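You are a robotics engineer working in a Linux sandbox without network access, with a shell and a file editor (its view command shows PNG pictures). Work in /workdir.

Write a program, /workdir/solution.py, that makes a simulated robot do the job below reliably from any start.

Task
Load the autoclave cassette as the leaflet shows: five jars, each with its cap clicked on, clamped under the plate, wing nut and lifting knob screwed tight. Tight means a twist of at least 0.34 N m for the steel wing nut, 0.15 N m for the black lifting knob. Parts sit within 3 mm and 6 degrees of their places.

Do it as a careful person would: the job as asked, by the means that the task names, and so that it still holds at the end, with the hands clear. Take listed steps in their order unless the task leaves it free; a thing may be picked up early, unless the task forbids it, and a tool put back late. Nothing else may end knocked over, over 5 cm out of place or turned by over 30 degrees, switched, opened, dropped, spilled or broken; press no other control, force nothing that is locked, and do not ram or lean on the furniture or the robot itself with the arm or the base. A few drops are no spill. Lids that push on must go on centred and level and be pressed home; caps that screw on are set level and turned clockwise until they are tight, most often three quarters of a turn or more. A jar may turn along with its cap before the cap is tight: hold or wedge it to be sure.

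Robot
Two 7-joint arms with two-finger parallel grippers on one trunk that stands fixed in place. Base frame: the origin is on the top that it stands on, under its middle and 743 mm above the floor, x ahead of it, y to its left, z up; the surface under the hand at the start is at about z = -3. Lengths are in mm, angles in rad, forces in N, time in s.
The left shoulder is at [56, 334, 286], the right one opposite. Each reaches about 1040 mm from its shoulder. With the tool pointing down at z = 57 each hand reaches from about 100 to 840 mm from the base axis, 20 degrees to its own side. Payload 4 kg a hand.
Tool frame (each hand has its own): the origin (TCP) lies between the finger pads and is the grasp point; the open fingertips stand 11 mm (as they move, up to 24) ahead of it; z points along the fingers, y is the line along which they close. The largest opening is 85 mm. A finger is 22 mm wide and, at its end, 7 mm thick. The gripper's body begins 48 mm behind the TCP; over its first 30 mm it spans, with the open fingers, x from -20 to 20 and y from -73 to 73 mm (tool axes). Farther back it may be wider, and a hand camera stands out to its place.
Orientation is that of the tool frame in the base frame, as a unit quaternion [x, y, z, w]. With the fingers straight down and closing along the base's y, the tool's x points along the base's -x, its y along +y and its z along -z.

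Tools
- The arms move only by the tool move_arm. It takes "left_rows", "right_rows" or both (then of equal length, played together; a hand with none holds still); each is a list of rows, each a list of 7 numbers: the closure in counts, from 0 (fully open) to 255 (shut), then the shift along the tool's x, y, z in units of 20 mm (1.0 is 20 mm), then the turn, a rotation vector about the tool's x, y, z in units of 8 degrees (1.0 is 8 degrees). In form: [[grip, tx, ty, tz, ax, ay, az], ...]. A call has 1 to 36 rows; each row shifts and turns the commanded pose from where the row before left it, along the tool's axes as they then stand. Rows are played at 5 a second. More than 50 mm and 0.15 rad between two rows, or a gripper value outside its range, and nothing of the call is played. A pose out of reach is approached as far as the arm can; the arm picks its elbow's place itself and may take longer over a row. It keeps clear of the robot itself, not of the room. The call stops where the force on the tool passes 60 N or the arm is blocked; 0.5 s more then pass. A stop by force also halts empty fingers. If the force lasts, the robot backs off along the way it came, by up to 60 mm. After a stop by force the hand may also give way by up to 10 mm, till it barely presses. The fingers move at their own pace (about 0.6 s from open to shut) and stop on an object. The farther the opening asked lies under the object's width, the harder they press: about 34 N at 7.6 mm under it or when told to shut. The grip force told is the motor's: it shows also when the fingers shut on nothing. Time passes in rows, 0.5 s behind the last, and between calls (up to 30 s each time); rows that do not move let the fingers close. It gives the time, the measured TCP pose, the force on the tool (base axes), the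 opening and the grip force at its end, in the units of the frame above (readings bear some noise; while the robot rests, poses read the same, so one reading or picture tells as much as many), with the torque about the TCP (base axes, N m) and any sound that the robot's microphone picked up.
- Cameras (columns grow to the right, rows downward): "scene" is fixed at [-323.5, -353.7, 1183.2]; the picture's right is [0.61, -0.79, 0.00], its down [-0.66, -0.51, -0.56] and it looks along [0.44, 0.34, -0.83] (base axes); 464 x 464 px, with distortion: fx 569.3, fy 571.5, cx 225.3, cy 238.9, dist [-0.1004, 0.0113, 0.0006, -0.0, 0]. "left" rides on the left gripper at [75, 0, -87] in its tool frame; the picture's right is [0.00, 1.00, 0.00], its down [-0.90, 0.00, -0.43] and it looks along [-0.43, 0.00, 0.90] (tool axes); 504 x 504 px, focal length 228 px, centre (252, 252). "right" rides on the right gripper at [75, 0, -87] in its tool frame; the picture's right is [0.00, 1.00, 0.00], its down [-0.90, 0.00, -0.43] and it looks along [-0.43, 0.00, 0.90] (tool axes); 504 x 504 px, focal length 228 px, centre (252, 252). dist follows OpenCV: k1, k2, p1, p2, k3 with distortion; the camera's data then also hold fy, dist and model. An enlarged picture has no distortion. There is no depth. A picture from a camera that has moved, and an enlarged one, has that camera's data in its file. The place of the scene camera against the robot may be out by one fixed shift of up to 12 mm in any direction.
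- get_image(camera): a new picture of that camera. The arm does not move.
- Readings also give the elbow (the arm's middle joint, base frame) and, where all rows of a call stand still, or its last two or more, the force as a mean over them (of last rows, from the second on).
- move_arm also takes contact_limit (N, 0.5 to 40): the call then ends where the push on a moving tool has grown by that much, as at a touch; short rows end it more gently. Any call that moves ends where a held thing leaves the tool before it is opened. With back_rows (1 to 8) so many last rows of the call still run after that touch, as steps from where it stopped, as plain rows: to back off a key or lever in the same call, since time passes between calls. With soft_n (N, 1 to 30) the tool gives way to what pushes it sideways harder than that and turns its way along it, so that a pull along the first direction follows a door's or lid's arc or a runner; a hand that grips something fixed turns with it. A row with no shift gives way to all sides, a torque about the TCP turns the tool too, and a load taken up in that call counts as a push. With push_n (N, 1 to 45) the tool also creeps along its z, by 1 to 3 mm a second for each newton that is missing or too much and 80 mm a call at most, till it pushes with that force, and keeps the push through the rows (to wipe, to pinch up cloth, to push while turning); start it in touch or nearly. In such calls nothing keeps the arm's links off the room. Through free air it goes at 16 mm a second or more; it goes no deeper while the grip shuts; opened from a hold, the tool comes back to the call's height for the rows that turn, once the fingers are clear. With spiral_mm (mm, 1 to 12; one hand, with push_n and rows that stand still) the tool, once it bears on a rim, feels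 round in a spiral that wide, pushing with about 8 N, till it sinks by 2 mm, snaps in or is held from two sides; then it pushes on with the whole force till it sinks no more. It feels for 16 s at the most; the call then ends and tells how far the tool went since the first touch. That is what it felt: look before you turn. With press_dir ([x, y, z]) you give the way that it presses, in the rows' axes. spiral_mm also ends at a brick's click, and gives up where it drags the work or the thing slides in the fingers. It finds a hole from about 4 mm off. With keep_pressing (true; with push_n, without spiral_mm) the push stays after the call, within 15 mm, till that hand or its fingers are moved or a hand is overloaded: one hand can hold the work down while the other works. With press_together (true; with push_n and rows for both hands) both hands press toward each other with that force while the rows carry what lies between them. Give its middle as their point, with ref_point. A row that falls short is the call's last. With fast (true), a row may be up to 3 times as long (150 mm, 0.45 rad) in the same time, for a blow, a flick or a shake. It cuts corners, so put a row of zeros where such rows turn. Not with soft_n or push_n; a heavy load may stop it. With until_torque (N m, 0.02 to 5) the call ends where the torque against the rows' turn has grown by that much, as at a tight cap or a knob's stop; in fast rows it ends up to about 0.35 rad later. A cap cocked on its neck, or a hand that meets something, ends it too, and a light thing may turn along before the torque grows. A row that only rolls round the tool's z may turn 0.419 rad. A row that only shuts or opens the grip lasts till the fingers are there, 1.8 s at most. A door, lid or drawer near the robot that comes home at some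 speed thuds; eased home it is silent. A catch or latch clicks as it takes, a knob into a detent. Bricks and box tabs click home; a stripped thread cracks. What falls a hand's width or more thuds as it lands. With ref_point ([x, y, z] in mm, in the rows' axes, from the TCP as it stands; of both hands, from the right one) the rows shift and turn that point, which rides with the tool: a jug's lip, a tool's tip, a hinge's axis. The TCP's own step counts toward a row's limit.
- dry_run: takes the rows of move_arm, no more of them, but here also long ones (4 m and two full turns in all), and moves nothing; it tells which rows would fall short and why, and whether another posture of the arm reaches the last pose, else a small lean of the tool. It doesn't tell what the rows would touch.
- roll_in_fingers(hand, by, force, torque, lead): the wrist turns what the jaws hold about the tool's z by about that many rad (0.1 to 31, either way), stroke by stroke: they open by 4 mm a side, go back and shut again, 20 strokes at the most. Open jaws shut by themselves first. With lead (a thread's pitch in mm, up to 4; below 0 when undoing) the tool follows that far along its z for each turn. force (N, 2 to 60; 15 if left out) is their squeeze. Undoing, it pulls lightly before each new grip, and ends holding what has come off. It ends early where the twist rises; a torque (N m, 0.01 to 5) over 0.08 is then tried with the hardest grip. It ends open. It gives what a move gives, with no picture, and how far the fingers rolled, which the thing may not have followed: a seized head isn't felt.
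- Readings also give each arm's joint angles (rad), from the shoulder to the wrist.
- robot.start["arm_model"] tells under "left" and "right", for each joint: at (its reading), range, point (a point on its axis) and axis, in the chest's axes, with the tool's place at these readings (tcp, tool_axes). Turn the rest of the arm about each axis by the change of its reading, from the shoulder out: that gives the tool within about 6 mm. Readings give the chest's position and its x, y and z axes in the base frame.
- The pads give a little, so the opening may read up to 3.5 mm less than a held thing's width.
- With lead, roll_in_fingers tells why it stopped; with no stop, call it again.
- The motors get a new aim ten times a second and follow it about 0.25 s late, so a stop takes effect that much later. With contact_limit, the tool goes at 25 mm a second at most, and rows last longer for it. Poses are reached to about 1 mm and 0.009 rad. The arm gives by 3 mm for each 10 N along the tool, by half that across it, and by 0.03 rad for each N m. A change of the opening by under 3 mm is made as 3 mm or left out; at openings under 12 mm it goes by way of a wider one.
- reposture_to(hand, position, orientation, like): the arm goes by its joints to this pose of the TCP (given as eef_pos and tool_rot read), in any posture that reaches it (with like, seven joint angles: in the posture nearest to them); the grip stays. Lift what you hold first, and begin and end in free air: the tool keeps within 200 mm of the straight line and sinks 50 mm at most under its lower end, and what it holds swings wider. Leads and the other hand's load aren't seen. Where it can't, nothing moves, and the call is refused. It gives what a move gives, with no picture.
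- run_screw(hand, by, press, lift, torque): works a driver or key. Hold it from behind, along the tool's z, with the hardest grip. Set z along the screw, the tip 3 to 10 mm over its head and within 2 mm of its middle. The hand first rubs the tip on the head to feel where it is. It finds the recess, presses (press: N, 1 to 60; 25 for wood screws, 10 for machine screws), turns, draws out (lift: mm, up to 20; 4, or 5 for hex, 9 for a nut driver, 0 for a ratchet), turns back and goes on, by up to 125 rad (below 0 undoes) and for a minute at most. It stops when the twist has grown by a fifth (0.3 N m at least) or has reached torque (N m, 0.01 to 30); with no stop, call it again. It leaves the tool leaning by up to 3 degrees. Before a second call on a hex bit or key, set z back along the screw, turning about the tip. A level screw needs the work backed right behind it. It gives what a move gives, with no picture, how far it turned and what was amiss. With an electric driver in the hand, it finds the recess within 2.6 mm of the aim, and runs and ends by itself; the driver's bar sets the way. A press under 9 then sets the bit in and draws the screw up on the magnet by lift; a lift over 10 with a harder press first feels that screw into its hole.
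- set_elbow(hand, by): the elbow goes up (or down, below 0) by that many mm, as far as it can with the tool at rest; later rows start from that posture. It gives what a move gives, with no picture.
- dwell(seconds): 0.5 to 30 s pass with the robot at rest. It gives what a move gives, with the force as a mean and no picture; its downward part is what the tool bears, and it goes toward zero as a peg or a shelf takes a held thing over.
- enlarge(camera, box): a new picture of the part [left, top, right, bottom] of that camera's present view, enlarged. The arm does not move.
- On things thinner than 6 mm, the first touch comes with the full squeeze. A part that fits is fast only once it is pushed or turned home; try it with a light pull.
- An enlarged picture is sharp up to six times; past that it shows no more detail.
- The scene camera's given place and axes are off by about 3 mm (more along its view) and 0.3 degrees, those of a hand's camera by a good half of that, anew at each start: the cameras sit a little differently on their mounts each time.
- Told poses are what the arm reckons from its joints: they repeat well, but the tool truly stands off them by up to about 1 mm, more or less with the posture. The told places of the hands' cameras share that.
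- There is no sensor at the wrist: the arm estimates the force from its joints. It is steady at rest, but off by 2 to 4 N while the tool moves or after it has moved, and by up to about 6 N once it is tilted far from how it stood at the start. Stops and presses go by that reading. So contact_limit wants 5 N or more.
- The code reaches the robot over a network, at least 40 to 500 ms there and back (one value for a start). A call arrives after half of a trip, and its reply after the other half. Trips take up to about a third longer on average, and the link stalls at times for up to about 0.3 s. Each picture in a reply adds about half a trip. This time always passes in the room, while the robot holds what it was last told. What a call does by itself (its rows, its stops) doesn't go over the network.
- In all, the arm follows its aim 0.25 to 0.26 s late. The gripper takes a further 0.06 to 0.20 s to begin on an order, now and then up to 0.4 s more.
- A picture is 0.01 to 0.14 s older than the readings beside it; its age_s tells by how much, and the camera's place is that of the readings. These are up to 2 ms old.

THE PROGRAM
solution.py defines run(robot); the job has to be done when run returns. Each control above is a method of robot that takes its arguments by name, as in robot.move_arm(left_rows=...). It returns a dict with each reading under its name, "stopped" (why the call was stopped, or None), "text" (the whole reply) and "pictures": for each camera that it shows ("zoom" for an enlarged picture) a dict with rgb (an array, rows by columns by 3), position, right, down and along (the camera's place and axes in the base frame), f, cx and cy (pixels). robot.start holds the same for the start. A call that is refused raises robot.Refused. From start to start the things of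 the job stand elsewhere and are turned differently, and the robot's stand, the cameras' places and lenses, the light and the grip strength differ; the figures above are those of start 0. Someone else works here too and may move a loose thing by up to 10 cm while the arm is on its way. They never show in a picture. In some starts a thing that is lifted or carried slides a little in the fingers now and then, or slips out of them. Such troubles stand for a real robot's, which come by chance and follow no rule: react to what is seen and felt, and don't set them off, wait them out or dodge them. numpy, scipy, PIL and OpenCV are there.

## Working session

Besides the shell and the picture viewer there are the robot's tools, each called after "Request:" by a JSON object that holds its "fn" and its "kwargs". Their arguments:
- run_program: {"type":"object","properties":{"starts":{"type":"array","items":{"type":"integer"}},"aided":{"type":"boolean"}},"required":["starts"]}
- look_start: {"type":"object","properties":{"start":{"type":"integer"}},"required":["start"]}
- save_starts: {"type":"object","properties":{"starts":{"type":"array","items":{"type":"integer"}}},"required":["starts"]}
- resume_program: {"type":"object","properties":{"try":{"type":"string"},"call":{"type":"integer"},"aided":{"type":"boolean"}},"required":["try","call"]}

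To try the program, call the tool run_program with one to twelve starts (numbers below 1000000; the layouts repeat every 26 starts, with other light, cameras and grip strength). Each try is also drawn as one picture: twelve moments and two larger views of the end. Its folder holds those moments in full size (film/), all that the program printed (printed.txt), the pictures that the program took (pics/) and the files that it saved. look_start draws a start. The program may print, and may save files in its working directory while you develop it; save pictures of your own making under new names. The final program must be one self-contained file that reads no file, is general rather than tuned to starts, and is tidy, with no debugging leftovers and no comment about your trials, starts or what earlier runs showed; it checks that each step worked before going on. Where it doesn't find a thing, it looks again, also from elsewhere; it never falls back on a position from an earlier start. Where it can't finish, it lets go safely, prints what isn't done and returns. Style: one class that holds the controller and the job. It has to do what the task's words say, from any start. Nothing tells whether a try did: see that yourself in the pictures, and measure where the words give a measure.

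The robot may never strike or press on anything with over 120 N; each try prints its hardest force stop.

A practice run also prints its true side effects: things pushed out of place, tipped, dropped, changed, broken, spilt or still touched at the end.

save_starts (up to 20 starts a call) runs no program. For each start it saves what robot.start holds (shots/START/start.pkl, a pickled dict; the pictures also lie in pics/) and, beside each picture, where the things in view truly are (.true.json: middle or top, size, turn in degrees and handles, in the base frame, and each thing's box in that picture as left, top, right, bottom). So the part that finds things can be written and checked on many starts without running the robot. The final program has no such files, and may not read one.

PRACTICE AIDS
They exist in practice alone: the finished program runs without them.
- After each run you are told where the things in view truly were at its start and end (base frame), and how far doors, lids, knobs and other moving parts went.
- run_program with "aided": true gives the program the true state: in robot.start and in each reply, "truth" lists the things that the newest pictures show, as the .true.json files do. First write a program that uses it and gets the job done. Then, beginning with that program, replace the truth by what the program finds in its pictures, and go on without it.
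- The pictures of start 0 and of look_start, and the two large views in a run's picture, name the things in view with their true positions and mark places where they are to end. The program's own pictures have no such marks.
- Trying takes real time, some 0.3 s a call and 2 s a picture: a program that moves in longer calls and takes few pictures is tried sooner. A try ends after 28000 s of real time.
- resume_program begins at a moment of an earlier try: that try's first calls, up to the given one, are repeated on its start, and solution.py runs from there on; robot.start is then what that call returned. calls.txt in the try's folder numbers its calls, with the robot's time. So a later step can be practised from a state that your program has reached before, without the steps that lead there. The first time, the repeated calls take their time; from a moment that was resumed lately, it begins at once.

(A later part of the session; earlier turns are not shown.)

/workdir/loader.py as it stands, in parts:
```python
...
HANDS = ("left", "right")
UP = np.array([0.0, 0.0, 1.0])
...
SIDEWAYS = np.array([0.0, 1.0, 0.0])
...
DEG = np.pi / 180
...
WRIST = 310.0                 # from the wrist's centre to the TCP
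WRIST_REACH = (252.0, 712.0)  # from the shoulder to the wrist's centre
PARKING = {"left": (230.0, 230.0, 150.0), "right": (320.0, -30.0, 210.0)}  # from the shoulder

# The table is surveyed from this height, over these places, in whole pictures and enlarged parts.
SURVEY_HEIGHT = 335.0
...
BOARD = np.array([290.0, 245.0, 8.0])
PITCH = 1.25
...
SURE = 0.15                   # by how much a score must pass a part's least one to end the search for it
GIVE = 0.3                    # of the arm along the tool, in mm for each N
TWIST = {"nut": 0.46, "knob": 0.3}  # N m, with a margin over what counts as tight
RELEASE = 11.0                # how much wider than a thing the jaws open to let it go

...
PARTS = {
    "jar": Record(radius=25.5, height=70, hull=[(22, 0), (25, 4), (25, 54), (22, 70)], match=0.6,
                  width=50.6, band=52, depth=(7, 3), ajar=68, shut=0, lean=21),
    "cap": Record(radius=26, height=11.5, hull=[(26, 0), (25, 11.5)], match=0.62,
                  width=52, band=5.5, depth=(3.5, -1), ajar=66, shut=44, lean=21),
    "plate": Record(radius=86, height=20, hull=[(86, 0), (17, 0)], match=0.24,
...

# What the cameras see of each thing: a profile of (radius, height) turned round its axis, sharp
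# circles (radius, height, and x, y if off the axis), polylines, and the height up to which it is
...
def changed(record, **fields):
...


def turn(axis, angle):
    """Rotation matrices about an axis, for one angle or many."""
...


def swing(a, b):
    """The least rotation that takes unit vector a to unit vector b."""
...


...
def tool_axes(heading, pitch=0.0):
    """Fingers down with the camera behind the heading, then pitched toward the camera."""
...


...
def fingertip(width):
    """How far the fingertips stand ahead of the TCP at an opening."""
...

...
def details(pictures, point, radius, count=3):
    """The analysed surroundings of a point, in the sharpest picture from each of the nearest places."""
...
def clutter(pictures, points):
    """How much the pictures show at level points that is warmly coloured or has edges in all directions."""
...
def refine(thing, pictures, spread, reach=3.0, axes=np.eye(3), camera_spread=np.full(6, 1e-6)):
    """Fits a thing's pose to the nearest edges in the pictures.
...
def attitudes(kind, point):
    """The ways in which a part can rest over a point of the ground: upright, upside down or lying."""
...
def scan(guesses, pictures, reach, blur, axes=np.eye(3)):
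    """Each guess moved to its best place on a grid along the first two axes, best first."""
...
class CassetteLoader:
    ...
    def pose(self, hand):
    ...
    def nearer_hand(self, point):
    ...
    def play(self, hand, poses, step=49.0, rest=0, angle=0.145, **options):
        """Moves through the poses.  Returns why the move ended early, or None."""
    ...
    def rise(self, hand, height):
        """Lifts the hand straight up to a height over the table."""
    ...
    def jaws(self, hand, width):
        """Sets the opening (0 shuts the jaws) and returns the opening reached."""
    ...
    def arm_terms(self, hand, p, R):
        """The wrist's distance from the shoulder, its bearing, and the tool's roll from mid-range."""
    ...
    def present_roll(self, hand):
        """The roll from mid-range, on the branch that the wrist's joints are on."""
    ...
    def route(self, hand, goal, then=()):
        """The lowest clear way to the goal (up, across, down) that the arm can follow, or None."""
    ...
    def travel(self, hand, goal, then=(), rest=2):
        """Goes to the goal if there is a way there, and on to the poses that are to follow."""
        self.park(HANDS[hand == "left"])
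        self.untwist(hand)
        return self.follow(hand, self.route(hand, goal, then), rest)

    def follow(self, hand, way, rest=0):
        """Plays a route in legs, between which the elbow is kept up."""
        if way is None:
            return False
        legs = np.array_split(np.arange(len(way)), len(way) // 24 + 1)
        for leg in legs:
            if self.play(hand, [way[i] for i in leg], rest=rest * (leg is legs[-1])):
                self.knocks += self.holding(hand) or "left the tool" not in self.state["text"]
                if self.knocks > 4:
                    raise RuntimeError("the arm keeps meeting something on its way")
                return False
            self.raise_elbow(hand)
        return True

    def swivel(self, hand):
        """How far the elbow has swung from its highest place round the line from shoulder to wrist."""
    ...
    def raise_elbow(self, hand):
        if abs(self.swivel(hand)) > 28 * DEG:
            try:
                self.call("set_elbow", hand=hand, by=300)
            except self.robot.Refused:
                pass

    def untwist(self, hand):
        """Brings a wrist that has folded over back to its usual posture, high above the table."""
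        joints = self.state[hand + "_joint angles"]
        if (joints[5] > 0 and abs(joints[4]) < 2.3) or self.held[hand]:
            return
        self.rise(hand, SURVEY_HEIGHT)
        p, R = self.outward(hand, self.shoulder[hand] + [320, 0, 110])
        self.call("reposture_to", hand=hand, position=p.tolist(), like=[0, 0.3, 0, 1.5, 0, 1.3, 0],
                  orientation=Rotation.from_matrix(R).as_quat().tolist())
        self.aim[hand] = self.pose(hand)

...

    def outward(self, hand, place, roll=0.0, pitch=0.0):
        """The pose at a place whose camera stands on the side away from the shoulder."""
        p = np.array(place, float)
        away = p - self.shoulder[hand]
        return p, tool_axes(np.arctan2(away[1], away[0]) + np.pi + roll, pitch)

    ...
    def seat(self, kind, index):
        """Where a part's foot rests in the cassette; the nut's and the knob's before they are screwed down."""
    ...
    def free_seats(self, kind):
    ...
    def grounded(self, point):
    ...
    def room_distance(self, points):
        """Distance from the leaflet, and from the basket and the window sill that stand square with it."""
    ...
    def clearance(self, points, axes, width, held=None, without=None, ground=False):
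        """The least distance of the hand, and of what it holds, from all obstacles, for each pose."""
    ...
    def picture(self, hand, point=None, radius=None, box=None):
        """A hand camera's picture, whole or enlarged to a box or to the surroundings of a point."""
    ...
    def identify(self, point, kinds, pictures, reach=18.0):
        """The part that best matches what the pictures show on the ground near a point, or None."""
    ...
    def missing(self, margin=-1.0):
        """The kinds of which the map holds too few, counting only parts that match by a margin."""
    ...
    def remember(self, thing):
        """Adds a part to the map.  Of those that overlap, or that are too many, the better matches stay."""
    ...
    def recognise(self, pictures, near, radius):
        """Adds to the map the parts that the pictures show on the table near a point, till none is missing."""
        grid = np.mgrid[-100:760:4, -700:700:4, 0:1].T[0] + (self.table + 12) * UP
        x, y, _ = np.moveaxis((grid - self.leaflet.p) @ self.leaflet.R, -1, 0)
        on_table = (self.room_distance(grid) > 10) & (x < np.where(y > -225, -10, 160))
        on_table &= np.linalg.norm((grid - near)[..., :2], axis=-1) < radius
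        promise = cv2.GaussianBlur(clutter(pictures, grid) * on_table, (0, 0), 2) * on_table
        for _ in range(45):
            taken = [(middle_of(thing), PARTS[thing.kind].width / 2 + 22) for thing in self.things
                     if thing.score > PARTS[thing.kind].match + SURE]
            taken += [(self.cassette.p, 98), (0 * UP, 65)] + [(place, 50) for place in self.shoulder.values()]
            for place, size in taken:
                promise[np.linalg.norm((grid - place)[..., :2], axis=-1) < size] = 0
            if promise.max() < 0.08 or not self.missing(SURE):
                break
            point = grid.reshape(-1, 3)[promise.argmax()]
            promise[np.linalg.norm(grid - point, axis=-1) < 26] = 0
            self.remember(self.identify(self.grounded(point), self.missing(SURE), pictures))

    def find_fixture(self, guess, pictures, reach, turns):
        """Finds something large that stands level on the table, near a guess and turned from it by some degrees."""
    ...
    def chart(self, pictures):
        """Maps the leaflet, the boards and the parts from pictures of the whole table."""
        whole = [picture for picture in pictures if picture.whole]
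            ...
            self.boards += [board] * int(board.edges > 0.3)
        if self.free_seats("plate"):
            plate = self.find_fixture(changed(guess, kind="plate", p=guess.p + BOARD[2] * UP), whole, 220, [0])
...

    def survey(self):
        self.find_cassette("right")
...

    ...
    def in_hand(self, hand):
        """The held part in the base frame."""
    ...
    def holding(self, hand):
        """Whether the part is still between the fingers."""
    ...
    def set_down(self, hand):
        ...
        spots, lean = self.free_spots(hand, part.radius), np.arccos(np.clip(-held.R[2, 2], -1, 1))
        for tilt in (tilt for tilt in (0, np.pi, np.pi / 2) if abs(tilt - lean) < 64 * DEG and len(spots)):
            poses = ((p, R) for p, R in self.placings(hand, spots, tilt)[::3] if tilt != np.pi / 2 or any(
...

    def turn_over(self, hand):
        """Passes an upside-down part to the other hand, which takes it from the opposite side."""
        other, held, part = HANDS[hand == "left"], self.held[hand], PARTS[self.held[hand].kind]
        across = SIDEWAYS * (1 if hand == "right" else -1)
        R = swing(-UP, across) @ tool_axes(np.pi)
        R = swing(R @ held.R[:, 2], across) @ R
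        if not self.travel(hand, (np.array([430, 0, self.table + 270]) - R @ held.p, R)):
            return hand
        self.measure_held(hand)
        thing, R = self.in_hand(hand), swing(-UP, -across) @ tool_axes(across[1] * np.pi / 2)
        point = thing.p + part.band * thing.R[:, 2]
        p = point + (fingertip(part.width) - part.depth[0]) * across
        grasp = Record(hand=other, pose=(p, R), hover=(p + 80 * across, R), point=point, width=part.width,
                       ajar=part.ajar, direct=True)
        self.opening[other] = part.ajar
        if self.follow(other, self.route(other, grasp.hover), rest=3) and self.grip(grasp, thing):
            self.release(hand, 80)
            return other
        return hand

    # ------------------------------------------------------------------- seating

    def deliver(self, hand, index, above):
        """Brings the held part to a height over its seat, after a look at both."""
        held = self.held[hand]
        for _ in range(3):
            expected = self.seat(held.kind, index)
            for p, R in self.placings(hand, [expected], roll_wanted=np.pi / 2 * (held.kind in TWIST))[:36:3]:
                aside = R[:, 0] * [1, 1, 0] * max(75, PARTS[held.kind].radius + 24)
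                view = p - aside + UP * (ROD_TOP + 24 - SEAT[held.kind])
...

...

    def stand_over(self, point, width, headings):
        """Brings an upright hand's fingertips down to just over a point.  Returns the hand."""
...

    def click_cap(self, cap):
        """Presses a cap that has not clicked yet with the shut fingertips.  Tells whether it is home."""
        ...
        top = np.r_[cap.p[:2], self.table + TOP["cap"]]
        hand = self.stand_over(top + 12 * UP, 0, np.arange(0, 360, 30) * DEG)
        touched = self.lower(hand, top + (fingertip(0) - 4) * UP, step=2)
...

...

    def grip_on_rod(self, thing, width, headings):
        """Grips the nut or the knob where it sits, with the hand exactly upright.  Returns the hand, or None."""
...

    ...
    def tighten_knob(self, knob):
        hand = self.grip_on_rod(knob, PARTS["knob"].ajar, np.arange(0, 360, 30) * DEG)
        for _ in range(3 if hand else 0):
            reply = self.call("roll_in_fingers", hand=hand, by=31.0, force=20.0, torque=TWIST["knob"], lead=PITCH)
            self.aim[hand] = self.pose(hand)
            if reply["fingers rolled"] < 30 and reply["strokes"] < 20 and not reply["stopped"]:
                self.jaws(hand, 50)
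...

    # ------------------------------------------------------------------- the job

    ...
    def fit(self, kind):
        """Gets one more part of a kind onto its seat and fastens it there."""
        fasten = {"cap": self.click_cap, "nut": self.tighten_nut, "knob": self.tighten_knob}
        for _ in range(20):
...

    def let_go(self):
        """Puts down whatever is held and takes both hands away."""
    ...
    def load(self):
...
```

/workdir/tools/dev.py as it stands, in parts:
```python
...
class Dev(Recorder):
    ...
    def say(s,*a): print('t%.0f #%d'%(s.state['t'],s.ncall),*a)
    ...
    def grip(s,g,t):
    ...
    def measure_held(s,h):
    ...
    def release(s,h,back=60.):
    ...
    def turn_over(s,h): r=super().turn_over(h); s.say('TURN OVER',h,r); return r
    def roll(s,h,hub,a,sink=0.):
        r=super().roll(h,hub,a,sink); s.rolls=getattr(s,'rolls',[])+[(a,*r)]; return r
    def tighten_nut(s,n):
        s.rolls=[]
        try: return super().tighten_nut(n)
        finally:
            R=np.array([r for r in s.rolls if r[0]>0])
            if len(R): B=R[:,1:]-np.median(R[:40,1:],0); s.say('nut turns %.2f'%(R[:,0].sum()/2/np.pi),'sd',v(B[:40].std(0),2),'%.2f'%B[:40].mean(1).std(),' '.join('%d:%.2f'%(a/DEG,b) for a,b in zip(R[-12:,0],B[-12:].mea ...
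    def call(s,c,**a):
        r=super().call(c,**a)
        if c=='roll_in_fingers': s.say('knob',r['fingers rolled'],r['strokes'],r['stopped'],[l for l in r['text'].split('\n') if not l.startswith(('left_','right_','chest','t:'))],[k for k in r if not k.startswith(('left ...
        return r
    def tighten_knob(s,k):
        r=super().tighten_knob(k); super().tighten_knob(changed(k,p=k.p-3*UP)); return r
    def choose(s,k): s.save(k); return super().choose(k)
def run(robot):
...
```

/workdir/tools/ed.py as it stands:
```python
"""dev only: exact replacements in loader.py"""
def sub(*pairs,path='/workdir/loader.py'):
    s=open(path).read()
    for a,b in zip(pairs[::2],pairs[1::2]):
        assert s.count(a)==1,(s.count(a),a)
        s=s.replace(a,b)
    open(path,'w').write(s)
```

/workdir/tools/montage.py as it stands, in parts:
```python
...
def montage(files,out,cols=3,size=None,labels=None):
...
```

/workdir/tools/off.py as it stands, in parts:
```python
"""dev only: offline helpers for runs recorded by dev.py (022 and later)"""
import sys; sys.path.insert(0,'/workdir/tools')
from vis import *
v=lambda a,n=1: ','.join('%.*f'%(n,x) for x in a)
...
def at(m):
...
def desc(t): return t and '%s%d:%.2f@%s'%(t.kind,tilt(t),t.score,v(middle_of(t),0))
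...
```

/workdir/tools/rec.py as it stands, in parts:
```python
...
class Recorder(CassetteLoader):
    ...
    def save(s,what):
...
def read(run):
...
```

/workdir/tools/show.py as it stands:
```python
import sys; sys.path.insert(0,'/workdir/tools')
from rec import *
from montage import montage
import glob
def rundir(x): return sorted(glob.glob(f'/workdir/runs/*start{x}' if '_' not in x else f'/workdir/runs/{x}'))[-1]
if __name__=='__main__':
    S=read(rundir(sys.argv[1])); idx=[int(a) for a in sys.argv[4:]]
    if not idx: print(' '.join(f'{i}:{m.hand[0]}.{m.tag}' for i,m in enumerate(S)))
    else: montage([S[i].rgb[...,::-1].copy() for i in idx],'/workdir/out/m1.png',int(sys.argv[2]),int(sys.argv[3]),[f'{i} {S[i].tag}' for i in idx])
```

```bash
cd /workdir && cat > /tmp/e.py <<'E'
import sys,re; sys.path.insert(0,'/workdir/tools')
from ed import sub
s=open('/workdir/loader.py').read()
a=s.index('    def untwist(self'); b=s.index('    def outward(self')
sub(s[a:b],'''    def twisted(self, hand, limit):
        """Whether the upper arm has rolled past a limit, or the wrist has folded over."""
        joints = self.state[hand + "_joint angles"]
        return abs(joints[2]) > limit or abs(joints[4]) > 2.3 or joints[5] < 0

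    def park(self, hand):
        """Moves an arm up and out of the other's way, and back into its usual posture."""
        if self.parked[hand]:
            return
        p, R = self.outward(hand, self.shoulder[hand] + PARKING[hand])
        if not self.follow(hand, self.route(hand, (p, R))) or self.twisted(hand, 0.8):
            self.rise(hand, 380)
            with suppress(self.robot.Refused):
                self.call("reposture_to", hand=hand, position=p.tolist(), like=[0, 0.1, 0, 1.5, 0, 1.6, 0],
                          orientation=Rotation.from_matrix(R).as_quat().tolist())
                self.aim[hand] = self.pose(hand)
        self.parked[hand] = True

''','''        self.untwist(hand)
        return self.follow''','''        if self.twisted(hand, 1.7):
            self.park(hand)
        return self.follow''',
'''            try:
                self.call("set_elbow", hand=hand, by=300)
            except self.robot.Refused:
                pass
''','''            with suppress(self.robot.Refused):
                self.call("set_elbow", hand=hand, by=300)
''',
'''like=[0, 0.1, 0, 1.5, 0, 1.6, 0],
                          orientation''','''like=POSTURE[hand],
                          orientation''',
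'''# from the shoulder

''','''# from the shoulder
POSTURE = {"left": [-0.8, 0.05, 0, 1.4, 0, 1.7, 0], "right": [-0.1, 0.1, 0, 1.2, 0, 1.8, 0]}  # the joints there

''',
'''        for _ in range(3 if hand else 0):''','''        for _ in range(5 if hand else 0):''',
'''if reply["fingers rolled"] < 30 and reply["strokes"] < 20 and not reply["stopped"]:''','''if "torque asked for" in (reply["stopped"] or ""):''')
sub('''    def tighten_knob(s,k):
        r=super().tighten_knob(k); super().tighten_knob(changed(k,p=k.p-3*UP)); return r
''','',''',[l for l in r['text'].split('\\n') if not l.startswith(('left_','right_','chest','t:'))],[k for k in r if not k.startswith(('left_','right_','chest'))]''','',
"%g.cost","%getattr(g,'cost',-1)",path='/workdir/tools/dev.py')
E
python3 /tmp/e.py; cat > tools/mv.sh <<'E'
#!/bin/bash
# moves of a run between two call numbers
awk -v a=$2 -v b=$3 '$1>=a && $1<=b' /workdir/runs/$1/moves.txt | awk '{if($4=="dry_run"&&last=="dry_run"){n++} else {if(n)print "  +" n; n=0; print}; last=$4}' | sed -E 's/ +/ /g; s/(sw[-0-9]+) \[[^]]*\]/\1/; s/play\///; s/move_arm //; s/(\.[0-9])[0-9]+/\1/g; s/hand would fall short: row [0-9, ]+//; s/feasible\///' | cut -c1-${W:-170}
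E
chmod +x tools/mv.sh; tools/mv.sh 024_start43 554 603; python3 - <<'E'
import sys; sys.path.insert(0,'/workdir/tools')
from off import *
for run in ('024_start38','024_start33'):
    last=None
    for m in read(rundir(run)):
        y=[t['yaw'] for t in m.truth if 'cassette base' in t['name']]
        if y and y!=last: print(run,m.t,m.tag,y); last=y
E
```

```text
554 t716.7 r 1 jaws/grip [ 63.1 -203.9 22. ] tilt30 d275 b76 roll-10 sw-9 [1.1, 0.7, -0.1, 2.4, 0.0, 0.5, -0.2]
555 t718.3 r 5 pick/pick [ 77.9 -171.3 93.7] tilt30 d319 b75 roll-9 sw-8 [1.1, 0.5, -0.2, 2.2, 0.0, 0.8, -0.2]
558 t723.0 r 17 follow/travel [262.8 -89.5 51.1] tilt60 d262 b105 roll-105 sw56 [2.5, 1.3, 0.9, 2.4, 0.5, 0.0, -2.4]
559 t724.0 r set_elbow 0 raise_elbow/follow/travel [262.8 -89.4 51. ] tilt60 d262 b105 roll-105 sw56 [2.5, 1.3, 0.9, 2.4, 0.5, 0.0, -2.4]
560 t727.6 r 15 lower/set_down [263.9 -89.2 22.2] tilt60 d272 b105 roll-105 sw56 [2.5, 1.4, 0.9, 2.4, 0.4, -0.0, -2.5]
561 t728.9 r 1 jaws/release [263.1 -89.7 22.2] tilt60 d272 b105 roll-105 sw56 [2.5, 1.4, 0.9, 2.4, 0.4, -0.0, -2.5]
562 t730.4 r 4 shift/release [210.9 -89.1 51.9] tilt60 d279 b116 roll-116 sw46 [2.6, 1.2, 0.8, 2.4, 0.4, 0.2, -2.4]
564 t733.9 r 13 follow/travel [211.4 -96.4 124.7] tilt0 d316 b57 roll-49 sw1 [1.0, 0.2, 0.1, 2.3, -0.0, 0.5, -0.8]
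568 t736.2 r 4 follow/travel [277.7 -88.4 97.5] tilt0 d348 b48 roll-40 sw2 [0.9, 0.3, 0.1, 2.2, -0.0, 0.5, -0.6]
571 t738.2 r 3 follow/travel [277.5 -88.4 97.4] tilt0 d348 b48 roll-41 sw2 [0.9, 0.3, 0.1, 2.2, -0.0, 0.5, -0.6]
572 t742.0 r 16 lower/grip [276.5 -88.6 27.6] tilt0 d329 b48 roll-41 sw1 [0.8, 0.5, 0.0, 2.2, -0.1, 0.3, -0.5]
573 t743.3 r 1 jaws/grip [276.5 -88.5 27.6] tilt0 d329 b48 roll-41 sw1 [0.8, 0.5, 0.0, 2.2, -0.1, 0.3, -0.5]
574 t745.0 r 5 pick/pick [276.9 -89.1 108. ] tilt0 d351 b48 roll-41 sw2 [0.9, 0.3, 0.1, 2.1, -0.0, 0.5, -0.6]
576 t749.6 r 17 follow/travel [416.2 -1. 250.9] tilt84 d359 b3 roll-2 sw-48 [-0.5, 1.0, -0.9, 2.1, -1.3, 0.6, 1.2]
579 t754.0 r 15 follow/travel [ 368.3 -104.3 58.8] tilt0 d393 b36 roll-6 sw2 [0.6, 0.5, 0.0, 2.0, -0.0, 0.5, -0.0]
580 t757.8 r 15 lower/set_down [ 368.1 -104.6 27.7] tilt0 d387 b36 roll-6 sw1 [0.6, 0.6, 0.0, 2.0, -0.1, 0.4, -0.0]
581 t759.2 r 1 jaws/release [ 368. -104.6 27.6] tilt0 d387 b36 roll-6 sw1 [0.6, 0.6, 0.0, 2.0, -0.1, 0.4, -0.0]
582 t760.7 r 4 shift/release [ 368.7 -104.3 87.8] tilt1 d402 b36 roll-6 sw2 [0.6, 0.5, 0.0, 2.0, -0.0, 0.6, -0.0]
584 t762.4 r 4 follow/travel [ 310.7 -147. 122.5] tilt0 d342 b36 roll1 sw0 [0.6, 0.3, 0.0, 2.2, -0.0, 0.6, 0.0]
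588 t764.7 r 4 follow/travel [ 367.2 -103.6 97. ] tilt0 d401 b36 roll1 sw0 [0.6, 0.4, 0.0, 2.0, -0.0, 0.6, 0.0]
591 t766.6 r 3 follow/travel [ 367.2 -103.6 97.2] tilt0 d401 b36 roll1 sw0 [0.6, 0.4, 0.0, 2.0, -0.0, 0.6, 0.0]
592 t770.5 r 16 lower/grip [ 367.4 -104.2 26.9] tilt0 d386 b36 roll1 sw0 [0.6, 0.6, 0.0, 2.0, -0.0, 0.4, 0.0]
593 t771.8 r 1 jaws/grip [ 367.4 -104.1 27. ] tilt0 d386 b36 roll1 sw0 [0.6, 0.6, 0.0, 2.0, -0.0, 0.4, 0.0]
594 t773.4 r 5 pick/pick [ 367.1 -104.4 108.5] tilt0 d404 b36 roll1 sw0 [0.6, 0.4, 0.0, 2.0, -0.0, 0.6, 0.0]
596 t777.6 r 17 follow/travel [430.1 8.1 263.2] tilt90 d372 b4 roll-5 sw-31 [-0.3, 0.9, -0.6, 2.1, -1.5, 1.0, 1.3]
597 t779.4 r set_elbow 0 raise_elbow/follow/travel [429.7 8.6 263.2] tilt90 d372 b4 roll-4 sw-11 [-0.0, 0.8, -0.2, 2.1, -1.6, 1.3, 1.3]
600 t786.4 l 25 follow/turn_over [429.6 120.8 261. ] tilt90 d384 b15 roll-105 sw72 [2.0, -1.4, 1.8, 2.1, -0.4, 0.6, 2.1]
601 t789.6 l set_elbow 0 raise_elbow/follow/turn_over [429.5 120.4 260.4] tilt90 d383 b15 roll-105 sw7 [2.7, -0.8, 2.9, 2.0, -1.2, 1.5, 2.8]
602 t793.9 l 18 lower/grip [429.5 39.2 260.7] tilt90 d371 b3 roll-93 sw36 [2.5, -1.0, 2.3, 2.1, -1.2, 0.9, 2.8]
603 t795.2 l 1 jaws/grip [429.9 39.7 260.7] tilt90 d371 b3 roll-93 sw36 [2.5, -1.0, 2.3, 2.1, -1.2, 0.9, 2.8]
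024_start38 10.4 survey [-91.0]
024_start33 12.9 survey [-79.0]
024_start33 1053.3 pick knob [-80.0]
```

```bash
cd /workdir && grep -h -v -E "'(sink|set_down|calibrate|caught)'\]" runs/024_start*/stops.txt | cut -c1-330; python3 tools/show.py 024_start33 | tr ' ' '\n' | grep -c . ; python3 - <<'E'
import sys; sys.path.insert(0,'/workdir/tools')
from off import *
S=read(rundir('024_start33')); pt=np.array([453,-316,8.]); ims=[]; lab=[]
f=Record(kind='plate',p=pt,R=np.eye(3))
seen=set()
for i,m in enumerate(S):
    if m.t<720 and m.tag in('survey','search','pick plate') and np.linalg.norm((m.p-pt)[:2])<230 and (m.t<150 or m.t>660):
        d=details([m],pt,100)
        if d and (not m.whole):
            if tuple(m.p) in seen and m.tag!='pick plate': continue
            if min(d[0].rgb.shape[:2])<200: continue
            seen.add(tuple(m.p)); g,_=refine(f,d,[2,2,1,1e-4,1e-4,.1],3); ims.append(d[0].rgb[...,::-1].copy()); lab.append('%d %s %.2f'%(i,m.hand,g.edges))
montage(ims,'/workdir/out/m1.png',4,260,lab)
E
```

```text
  t313 r ['play', 'press', 'press'] [364.0, -21.0, 93.2] [-6.2, -5.5, 26.7]  snap 
  t415 l ['play', 'pick', 'pick'] [546.7, 350.8, 95.7] [0.9, 1.3, -0.1] stopped in row 5 (left hand): the held thing left the tool; the commanded pose is now the measured one  
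  t299 r ['play', 'follow', 'travel'] [261.6, 166.2, 179.1] [0.0, 1.2, -0.2] stopped in row 4 (right hand): the held thing left the tool; the commanded pose is now the measured one thud 
  t406 r ['play', 'press', 'press'] [426.9, -77.7, 95.9] [-6.0, -2.0, 27.4]  snap 
  t438 r ['play', 'press', 'press'] [417.8, -5.3, 97.6] [-6.9, -3.9, 38.9]  snap 
  t472 l ['play', 'press', 'press'] [344.0, 0.6, 96.1] [-3.6, 5.1, 28.5]  snap 
  t507 l ['play', 'press', 'press'] [314.2, -63.4, 95.2] [-5.4, 8.7, 37.9]  snap 
  t541 l ['play', 'press', 'press'] [367.9, -110.8, 99.6] [-6.3, 10.5, 38.7]  snap 
  t741 r ['play', 'follow', 'travel'] [383.0, -230.1, 146.4] [0.8, 2.1, -0.2] stopped in row 3 (right hand): the held thing left the tool; the commanded pose is now the measured one thud 
  t814 r ['play', 'press', 'press'] [372.2, -51.9, 133.4] [0.3, 1.2, 1.8] stopped in row 6 (right hand): it sank and bears again, or is held from two sides; the commanded pose is now the measured one  
  t1314 l ['tighten_knob', 'tighten_knob', 'fit'] [371.7, -52.6, 174.9] [2.1, 1.0, -0.4] the twist at the wrist rose to the torque asked for  
  t1326 l ['tighten_knob', 'tighten_knob', 'fit'] [371.4, -52.3, 174.9] [1.2, -0.7, 0.2] the twist at the wrist rose to the torque asked for  
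  t1338 l ['tighten_knob', 'tighten_knob', 'fit'] [370.8, -51.6, 175.3] [1.1, -0.8, -1.2] the twist at the wrist rose to the torque asked for  
  t244 l ['play', 'pick', 'pick'] [203.9, 574.6, 149.7] [0.9, 0.6, -0.1] stopped in row 5 (left hand): the held thing left the tool; the commanded pose is now the measured one  
  t1007 l ['tighten_knob', 'tighten_knob', 'fit'] [358.6, 136.9, 171.9] [1.3, -0.6, 0.1] the twist at the wrist rose to the torque asked for  
  t1018 l ['tighten_knob', 'tighten_knob', 'fit'] [358.9, 137.2, 171.8] [0.9, 0.5, -0.1] the twist at the wrist rose to the torque asked for  
  t1030 l ['tighten_knob', 'tighten_knob', 'fit'] [358.6, 137.2, 171.8] [1.0, 0.6, -0.5] the twist at the wrist rose to the torque asked for  
  t116 l ['play', 'pick', 'pick'] [513.0, 537.0, 139.1] [-0.5, 0.2, -2.4] stopped in row 5 (left hand): the held thing left the tool; the commanded pose is now the measured one  
  t306 r ['play', 'press', 'press'] [391.8, 106.3, 89.3] [-6.4, -9.0, 26.3]  snap 
  t338 r ['play', 'press', 'press'] [331.3, 144.5, 88.1] [-5.8, -7.5, 36.8]  snap 
  t370 r ['play', 'press', 'press'] [281.8, 101.4, 88.6] [-2.2, -5.5, 26.7]  snap 
  t750 r ['play', 'follow', 'travel'] [416.2, -1.0, 250.9] [0.8, -1.8, 1.6] stopped in row 15 (right hand): the arm was blocked; the commanded pose is now the measured one  
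395
```

View /workdir/out/m1.png

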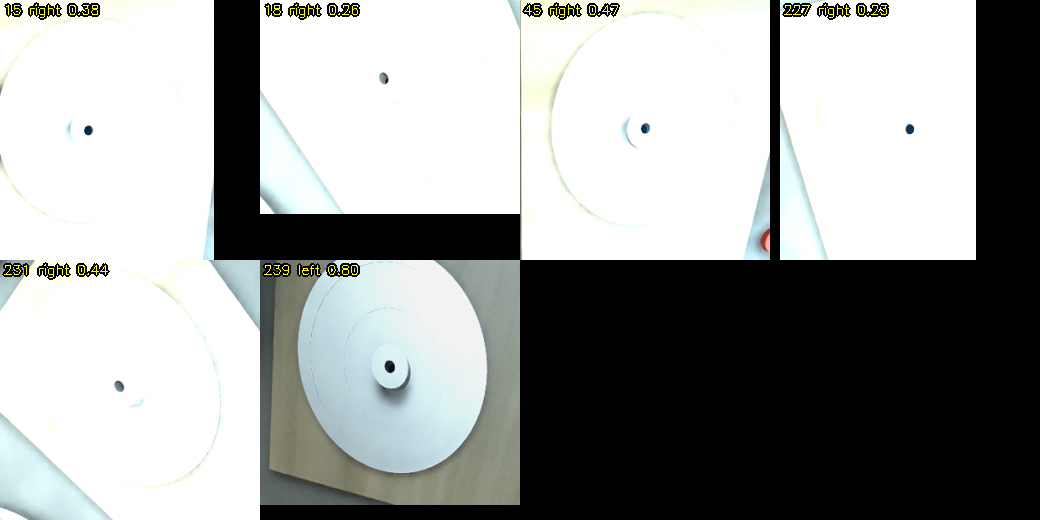

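```bash
cd /workdir && grep -E "^(576|596) " runs/024_start43/moves.txt; cat > tools/elbows.py <<'E'
from off import *
import re
for run in sys.argv[1:]:
    d=pickle.load(open(sorted(glob.glob(rundir(run)+'/states/*'))[0],'rb')); out=[]
    for h in 'rl':
        E=[(l.split()[0],(np.array(eval(re.findall(r'\[[^]]*\]',l)[1]))-d['cassette'].p)@d['leaflet'].R) for l in open(rundir(run)+'/moves.txt') if 'dry_run' not in l and l.split()[2]==h]
        E.sort(key=lambda e:e[1][1]*(1 if h=='r' else -1)); out+=['%s#%s:%s'%(h,n,v(e,0)) for n,e in E[:2 if h=='r' else 1]]
    print(run,'shoulder',v((d['shoulder']['right']-d['cassette'].p)@d['leaflet'].R,0),*out)
E
python3 tools/elbows.py 022_start30 024_start{27,33,38,43}; python3 - <<'E'
import sys; sys.path.insert(0,'/workdir/tools')
from off import *
S=read(rundir('024_start33')); A=[m for m in S if m.tag=='survey'][1:]; L=at(S[40]); pt=np.array([450,-312,8.])
f=L.identify(pt,['plate'],A); print(desc(f),[desc(x) for x in L.debug])
V=details(A,pt+20*UP,139); print([(g.score,g.p) for g in scan(attitudes('plate',pt),V,18,2.4)],[(g.score,g.p) for g in scan(attitudes('plate',pt),V,18,1.2)])
g=np.mgrid[413:493:4,-356:-276:4,0:1].T[0]+12*UP; print(cv2.GaussianBlur(clutter(A,g),(0,0),2).max())
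T={}
for run in ('024_start33','024_start38','024_start43','022_start30'):
  S=read(rundir(run)); L=at(S[60])
  for m in S:
    for t in m.truth:
        if t['name'] not in NAMES and 'centre' in t: T[t['name']]=(v((np.array(t['centre'])-L.cassette.p)@L.leaflet.R,0),t.get('size'))
for k in T: print(k,*T[k])
E
```

```text
576 t749.6 r move_arm 17 play/follow/travel [416.2  -1.  250.9] tilt84 d359 b3 roll-2 sw-48 [361.9, -542.0, 488.2] [-0.59, 1.082, -0.993, 2.138, -1.339, 0.646, 1.281]
596 t777.6 r move_arm 17 play/follow/travel [430.1   8.1 263.2] tilt90 d372 b4 roll-5 sw-31 [377.1, -460.9, 529.0] [-0.374, 0.962, -0.644, 2.103, -1.504, 1.058, 1.377]
022_start30 shoulder -355,-336,293 r#522:-448,-382,702 r#510:-368,-359,714 l#653:-86,578,592
024_start27 shoulder -257,-306,289 r#41:-358,-329,697 r#29:-266,-322,710 l#249:-255,565,620
024_start33 shoulder -358,-217,286 r#663:-128,-321,624 r#664:-128,-321,624 l#913:43,737,363
024_start38 shoulder -342,-435,289 r#40:-459,-520,684 r#28:-347,-456,709 l#316:-105,396,630
024_start43 shoulder -206,-452,293 r#576:126,-613,495 r#40:-300,-557,689 l#600:-157,584,367
plate0:0.33@454,-317,18 ['plate0:0.33@454,-317,18']
[(np.float64(0.2871593776964003), array([ 453., -318.,    8.]))] [(np.float64(0.3550317281234417), array([ 453. , -316.5,    8. ]))]
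0.2126784023029047
steel cassette base 0,0,72 [184.0, 184.0, 142.0]
paste jar board 4,236,5 [245.0, 290.0, 8.0]
cassette parts board -4,-324,5 [245.0, 290.0, 8.0]
radio -170,-653,247 [260.0, 86.0, 192.0]
cassette leaflet 294,272,133 [420.0, 193.0, 265.0]
kitchen window handle -285,-669,547 None
brass samovar lid -77,366,-146 [152.0, 152.0, 21.0]
samovar lid board -87,328,-160 [245.0, 220.0, 8.0]
radio volume knob -223,-603,207 None
microwave timer dial 523,-187,208 None
pink balsam 81,-634,237 [109.0, 126.0, 172.0]
radio tuning knob -270,-603,207 None
yellow t-shirt 292,-388,37 None
```

View /workdir/runs/024_start43/film.png

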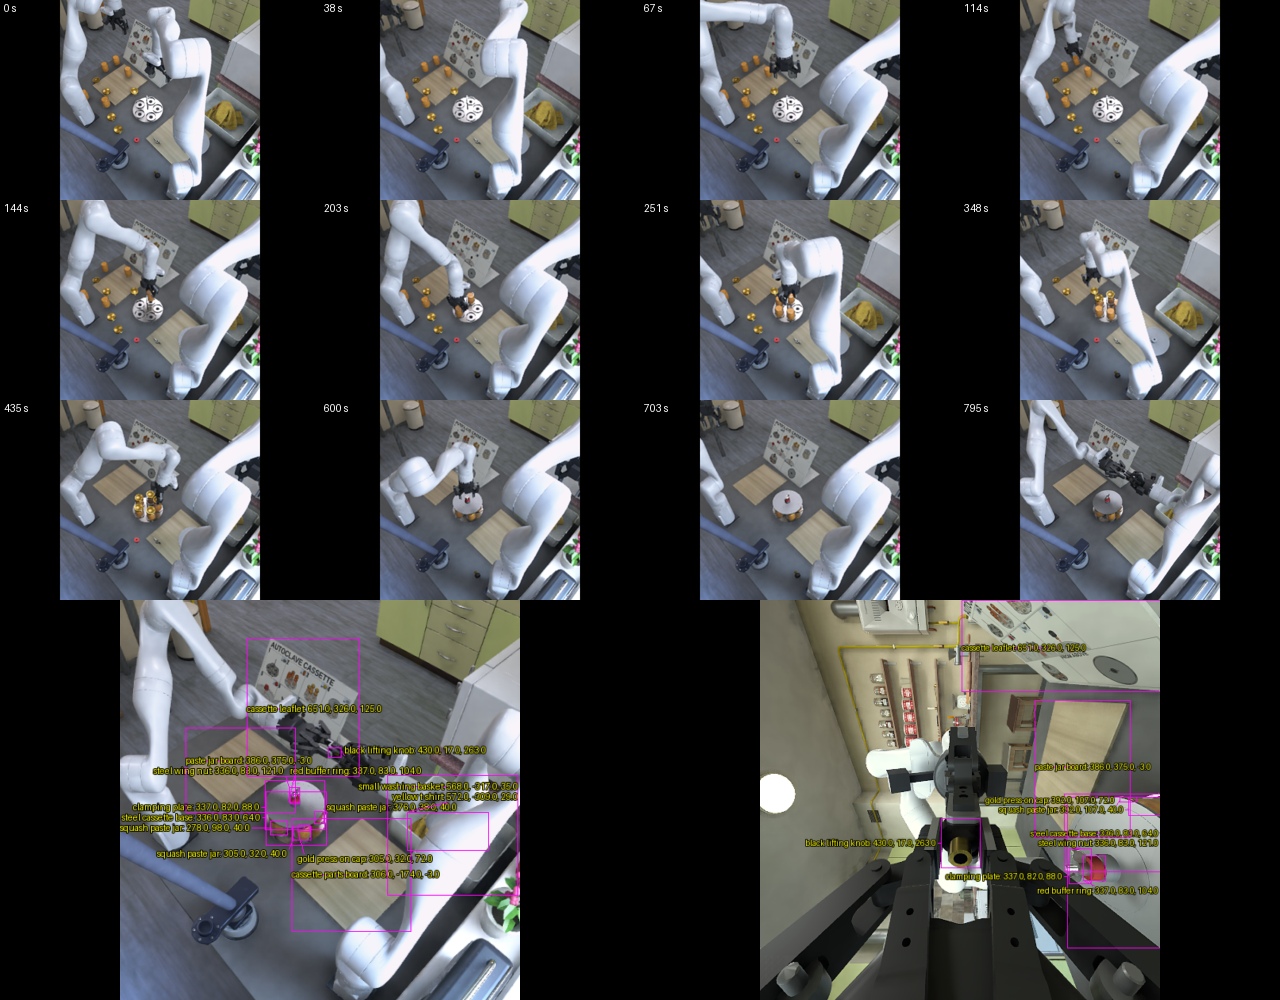

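```bash
cd /workdir && python3 - <<'E'
import sys,json,glob; sys.path.insert(0,'/workdir/tools')
from off import *
out=[]
for i in [0]+list(range(2,26))+[27]:
    T={}
    for f in glob.glob(f'/workdir/shots/{i}/pics/*.true.json'):
        j=json.load(open(f))
        for t in (j if isinstance(j,list) else j.get('things',j)): T[t['name']]=t
    c=T.get('steel cassette base'); r=T.get('cassette leaflet'); w=T.get('radio') or T.get('pink balsam')
    if not c or not r: out.append(f'{i}:?'); continue
    R=turn(UP,(r['yaw']+90)*DEG); f=lambda p: ((np.array(p)-c['centre'])@R)[1]
    out.append('%d: sh%.0f sv%.0f,%.0f w%s'%(i,f([56,-334,0]),f([260,-390,0]),f([370,-290,0]),w and '%.0f'%f(w['centre'])))
print('; '.join(out))
E
tools/mv.sh 024_start43 34 48
```

```text
0:?; 2: sh-345 sv-408,-312 wNone; 3: sh-413 sv-476,-380 wNone; 4: sh-335 sv-435,-363 wNone; 5: sh-399 sv-458,-360 wNone; 6:?; 7: sh-223 sv-313,-234 wNone; 8:?; 9: sh-298 sv-357,-259 wNone; 10: sh-344 sv-396,-294 wNone; 11: sh-312 sv-372,-274 wNone; 12: sh-436 sv-513,-425 wNone; 13: sh-271 sv-368,-293 wNone; 14: sh-233 sv-326,-249 wNone; 15:?; 16: sh-287 sv-350,-254 wNone; 17:?; 18: sh-331 sv-369,-260 wNone; 19: sh-252 sv-308,-208 wNone; 20: sh-234 sv-265,-152 wNone; 21: sh-394 sv-474,-388 wNone; 22:?; 23:?; 24: sh-427 sv-439,-319 wNone; 25: sh-300 sv-363,-267 wNone; 27:?
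34 t45.4 r 10 follow/travel [ 370.1 -290.2 328.2] tilt0 d471 b7 roll0 sw-1 [0.7, -0.0, 0.6, 1.7, -0.0, 1.3, 0.0]
40 t48.9 r 8 follow/travel [ 260.3 -390.1 327.8] tilt0 d409 b-16 roll-1 sw-23 [0.6, -0.3, 0.6, 2.0, 0.2, 1.4, -0.3]
46 t52.5 r 8 follow/park [ 380.3 -360.8 495.5] tilt0 d612 b-5 roll-0 sw4 [0.6, 0.0, 0.8, 1.2, -0.0, 1.8, 0.0]
48 t58.8 l 27 follow/travel [335.6 82.9 292.9] tilt0 d487 b-42 roll-80 sw1 [0.7, 0.1, 0.0, 1.7, 0.0, 1.2, 1.3]
```

```bash
cd /workdir && cp loader.py /tmp/loader_v3.py && cat > /tmp/e.py <<'E'
import sys,re; sys.path.insert(0,'/workdir/tools')
from ed import sub
def part(a,b):
    s=open('/workdir/loader.py').read(); i=s.index(a); return s[i:s.index(b,i)]
sub('len(way) // 24 + 1','len(way) // 11 + 1',
'if abs(self.swivel(hand)) > 28 * DEG:','if abs(self.swivel(hand)) > SWIVEL[hand] * DEG:',
'# the joints there\n','# the joints there\nSWIVEL = {"left": 28, "right": 17}  # degrees that an elbow may swing aside; the right one is near the window\n',
part('        p, R = self.outward(hand, self.shoulder[hand] + PARKING[hand])','    def outward'),
'''        pose = self.outward(hand, self.shoulder[hand] + PARKING[hand])
        if not self.follow(hand, self.route(hand, pose)) or self.twisted(hand, 0.8):
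            self.rise(hand, 380)
            self.reposture(hand, pose, POSTURE[hand])
        self.parked[hand] = True

    def reposture(self, hand, pose, joints):
        """Goes by the joints, through free air, to a pose.  Tells whether it got there."""
        with suppress(self.robot.Refused):
            self.call("reposture_to", hand=hand, position=pose[0].tolist(), like=joints,
                      orientation=Rotation.from_matrix(pose[1]).as_quat().tolist())
            self.aim[hand] = self.pose(hand)
            self.play(hand, [self.aim[hand]], rest=2)
        return np.linalg.norm(self.aim[hand][0] - pose[0]) < 5

''',
part('    def turn_over(self','    # ------------------------------------------------------------------- seating'),
'''    def turn_over(self, hand):
        """Passes an upside-down part to the other hand, which takes it from the opposite side.

        Returns the hand that has it then.
        """
        other, part = HANDS[hand == "left"], PARTS[self.held[hand].kind]
        side = 1 if hand == "right" else -1
        giving, taking = (swing(-UP, s * SIDEWAYS) @ tool_axes(np.pi + side * np.pi / 4) for s in (side, -side))
        self.park(other)
        self.park(hand)
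        if not (self.holding(hand) and self.reposture(hand, (MEETING + self.table * UP, giving), [*FACING, 2.0])):
            return hand
        self.measure_held(hand)
        thing = self.in_hand(hand)
        point = thing.p + part.band * thing.R[:, 2]
        taking = swing(taking[:, 2], -thing.R[:, 2]) @ taking
        p = point - (fingertip(part.width) - part.depth[0]) * taking[:, 2]
        grasp = Record(hand=other, pose=(p, taking), hover=(p - 70 * taking[:, 2], taking), point=point,
                       width=part.width, ajar=part.ajar, direct=True)
        self.jaws(other, part.ajar)
        if (self.holding(hand) and self.reposture(other, grasp.hover, [*FACING, 0.5])
                and not self.play(other, [grasp.hover], rest=2) and self.grip(grasp, thing)):
            self.release(hand, 70)
            hand, other = other, hand
        for arm in (other, hand):
            self.reposture(arm, self.outward(arm, self.shoulder[arm] + PARKING[arm]), POSTURE[arm])
        return hand

''',
'SWIVEL = {','MEETING, FACING = (400, 70, 350), (0.2, 0.6, 0, 2, -1.6, 1.5)  # the place and the joints for a handover\nSWIVEL = {',
'''        for tilt in (tilt for tilt in (0, np.pi, np.pi / 2) if abs(tilt - lean) < 64 * DEG and len(spots)):''',
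'''        tilts = (0, np.pi, np.pi / 2) if part.height < 15 else (0, np.pi / 2, np.pi)
        for tilt in (tilt for tilt in tilts if abs(tilt - lean) < 64 * DEG and len(spots)):''',
part('TWIST = {','RELEASE ='),'',
'''# What the cameras see''','''# How the nut and the knob are screwed down: the twist in N m (with a margin over what counts as
# tight), the height of the fingertips, the opening between strokes and the largest step in degrees.
SCREWS = {"nut": Record(twist=0.46, tips=121.5, ajar=62, step=30), "knob": Record(twist=0.26, tips=153, ajar=42, step=15)}

# What the cameras see''',
'(held.kind in TWIST)','(held.kind in SCREWS)',
part('    def stand_over(self','    def click_cap'),
'''    def stand_over(self, place, width, headings):
        """Lowers an upright hand onto a place over the cassette.  Returns the hand."""
        first = self.nearer_hand(place)
        above = np.r_[place[:2], self.table + 210]
        for hand in (first, HANDS[first == "left"]):
            self.opening[hand] = width
            for R in sorted(tool_axes(headings), key=lambda R: abs(self.arm_terms(hand, place, R)[2] - 0.9)):
                clear = width or self.clearance(place[None], R[None], width)[0] > 3
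                if clear and self.travel(hand, (above, R), [(place, R)]):
                    self.play(hand, [(place, R)], step=4.5, contact_limit=8.0)
                    return hand
        raise RuntimeError("no hand can get over the cassette")

''',
'self.stand_over(top + 12 * UP, 0,','self.stand_over(top + (fingertip(0) + 12) * UP, 0,',
part('    def grip_on_rod(self','    # ------------------------------------------------------------------- the job'),
'''    def tighten(self, thing):
        """Screws the nut or the knob down in half turns, feeling the twist in steps that shrink as it grows."""
        screw, width = SCREWS[thing.kind], PARTS[thing.kind].width
        place = np.r_[thing.p[:2], self.table + screw.tips + fingertip(width)]
        wings = np.arctan2(thing.R[1, 0], thing.R[0, 0])
        hand = self.stand_over(place, screw.ajar, wings + np.array([0, np.pi]))
        readings, twists, left = [], [0.0] * 3, self.present_roll(hand) + np.pi / 2
        for _ in range(18):
            if abs(self.jaws(hand, 0) - width) > 4:
                break
            while left > 1e-6:
                step = min(left, np.clip((screw.twist - max(twists[-2:])) * 75, 8, screw.step) * DEG)
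                readings.append(self.roll(hand, place, step, PITCH * step / (2 * np.pi)))
                twists.append(np.mean(readings[-1] - np.median(readings[:40], 0)))
                left -= step
                if any(np.mean(twists[-n:]) > screw.twist + 0.12 / n for n in (2, 3, 6)):
                    self.jaws(hand, screw.ajar)
                    self.rise(hand, 240)
                    return True
            self.jaws(hand, screw.ajar)
            self.roll(hand, place, -np.pi, self.aim[hand][0][2] - place[2])
            left = np.pi
        self.jaws(hand, screw.ajar)
        self.rise(hand, 240)
        return False

''',
'"nut": self.tighten_nut, "knob": self.tighten_knob','"nut": self.tighten, "knob": self.tighten',
part('        if self.free_seats("plate"):','    def survey'),
'''        # Glare may blind one camera, so what both together do not show is sought in each alone.
        for hands in (HANDS, HANDS[:1], HANDS[1:]):
            chosen = [picture for picture in pictures if picture.hand in hands]
            if "plate" in self.missing(SURE):
                plate = self.find_fixture(changed(guess, kind="plate", p=guess.p + BOARD[2] * UP),
                                          [picture for picture in chosen if picture.whole], 220, [0])
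                self.remember(self.identify(self.grounded(plate.p), ["plate"], chosen))
            if self.missing() and chosen:
                self.recognise(chosen, self.cassette.p, np.inf)

''','for _ in range(45):','for _ in range(80):')
sub('def tighten_nut(s,n):','def tighten(s,n):','super().tighten_nut(n)','super().tighten(n)',"s.say('nut turns","s.say(n.kind,'turns","np.save('nut.npy',R)","np.save(n.kind+'.npy',R)",
'''    def choose(s,k)''','''    def let_go(s):
        if s.filled['knob'] and os.path.exists('/workdir/SPIN'):
            place=s.seat('knob',0)+(11+fingertip(27.5))*UP; h=s.stand_over(place,42,np.arange(12)*30*DEG); b=np.mean([s.roll(h,place,1e-3) for _ in range(6)]); s.picture(h); y=[t['yaw'] for t in s.truth if 'cassette base' in t['name']]; s.jaws(h,0)
            s.say('SPIN',y,v([s.roll(h,place,8*DEG).mean()-b for _ in range(10)],2),s.sounds)
        super().let_go()
    def choose(s,k)''',path='/workdir/tools/dev.py')
E
python3 /tmp/e.py; touch SPIN; python3 tools/t_chart.py 024_start33 021_start33
```

```text
024_start33 c0:1.12/1.2 c7:1.10/1.5 c0:1.08/1.4 c0:1.07/1.7 c0:0.85/0.9 j0:1.10/1.1 j0:1.01/1.9 j0:0.98/1.1 j0:0.95/1.8 j0:0.94/1.1 k92:0.61/1.1 n0:0.51/0.3 p0:0.33/1.1 r0:0.86/1.1
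   false n 243 time 19 14 of 14
021_start33 c0:1.11/1.3 c0:1.02/1.3 c8:1.01/1.3 c0:0.99/2.0 c0:0.95/2.0 j0:1.08/0.9 j0:0.97/1.9 j0:0.93/1.1 j0:0.89/0.7 j0:0.81/1.5 k86:0.62/2.2 n0:0.45/1.2 p0:0.24/99.0 r0:0.80/0.8
   false p0:0.24@-66,45 n89:0.40@0,75 n 163 time 48 14 of 14
```

```bash
cd /workdir && python3 - <<'E'
import sys; sys.path.insert(0,'/workdir/tools')
from off import *
ims=[]
for run in ('024_start33','024_start27'):
    S=read(rundir(run)); A=[m for m in S if m.tag=='survey'][1:]; L=at(S[40]); self=L
    grid = np.mgrid[-100:760:4, -700:700:4, 0:1].T[0] + (self.table + 12) * UP
    x, y, _ = np.moveaxis((grid - self.leaflet.p) @ self.leaflet.R, -1, 0)
    on_table = (self.room_distance(grid) > 10) & (x < np.where(y > -225, -10, 160))
    pr=cv2.GaussianBlur(clutter(A, grid) * on_table, (0, 0), 2) * on_table
    ims.append(cv2.resize(cv2.applyColorMap(np.uint8(np.clip(pr*400,0,255)),cv2.COLORMAP_JET).transpose(1,0,2)[::-1,::-1],None,fx=1.5,fy=1.5))
cv2.imwrite('/workdir/out/m1.png',np.hstack(ims))
E
```

```text
(no output)
```

View /workdir/out/m1.png

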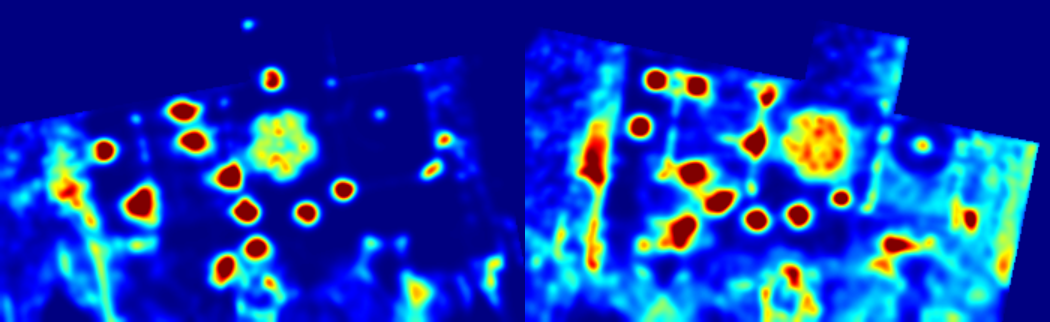

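```bash
cd /workdir && cat > /tmp/e.py <<'E'
import sys,re; sys.path.insert(0,'/workdir/tools')
from ed import sub
sub('''        promise = cv2.GaussianBlur(clutter(pictures, grid) * on_table, (0, 0), 2) * on_table
''','''        busy = cv2.GaussianBlur(clutter(pictures, grid), (0, 0), 2)
        promise = (busy - median_filter(busy, 19)) * on_table
''','promise.max() < 0.08','promise.max() < 0.03','for _ in range(80):','for _ in range(60):',
'from scipy.spatial','from scipy.ndimage import median_filter\nfrom scipy.spatial')
E
python3 /tmp/e.py; cat >> tools/ed.py <<'E'
def part(a,b,path='/workdir/loader.py'):
    s=open(path).read(); i=s.index(a); return s[i:s.index(b,i)]
E
python3 tools/t_chart.py 024_start33 021_start33 024_start27 024_start38 024_start43 019_start28 018_start27 | sed -E 's/[cj][0-9]+:[0-9.]+\/[0-4]\.[0-9] //g'
```

```text
024_start33 k92:0.61/1.1 n0:0.51/0.3 p0:0.33/1.1 r0:0.86/1.1
   false n 63 time 14 14 of 14
021_start33 k92:0.59/1.1 n0:0.45/1.2 p0:0.31/0.7 r0:0.80/0.8
   false n 63 time 28 14 of 14
024_start27 k91:0.77/1.0 n0:0.45/0.8 p0:0.81/0.7 r0:1.33/1.1
   false n 61 time 23 14 of 14
024_start38 k88:0.62/0.7 n0:0.59/0.9 p5:0.85/1.2 r0:1.12/1.6
   false n 14 time 10 14 of 14
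024_start43 k89:0.70/0.8 n0:0.58/0.7 p0:0.77/0.6 r0:1.22/0.5
   false n 15 time 12 14 of 14
019_start28 k89:0.72/1.1 n0:0.58/1.1 p0:0.81/0.4 r0:1.27/0.3
   false n 15 time 11 14 of 14
018_start27 k91:0.75/1.1 n0:0.58/1.4 p0:0.78/0.6 r0:1.14/0.9
   false n 61 time 18 14 of 14
```

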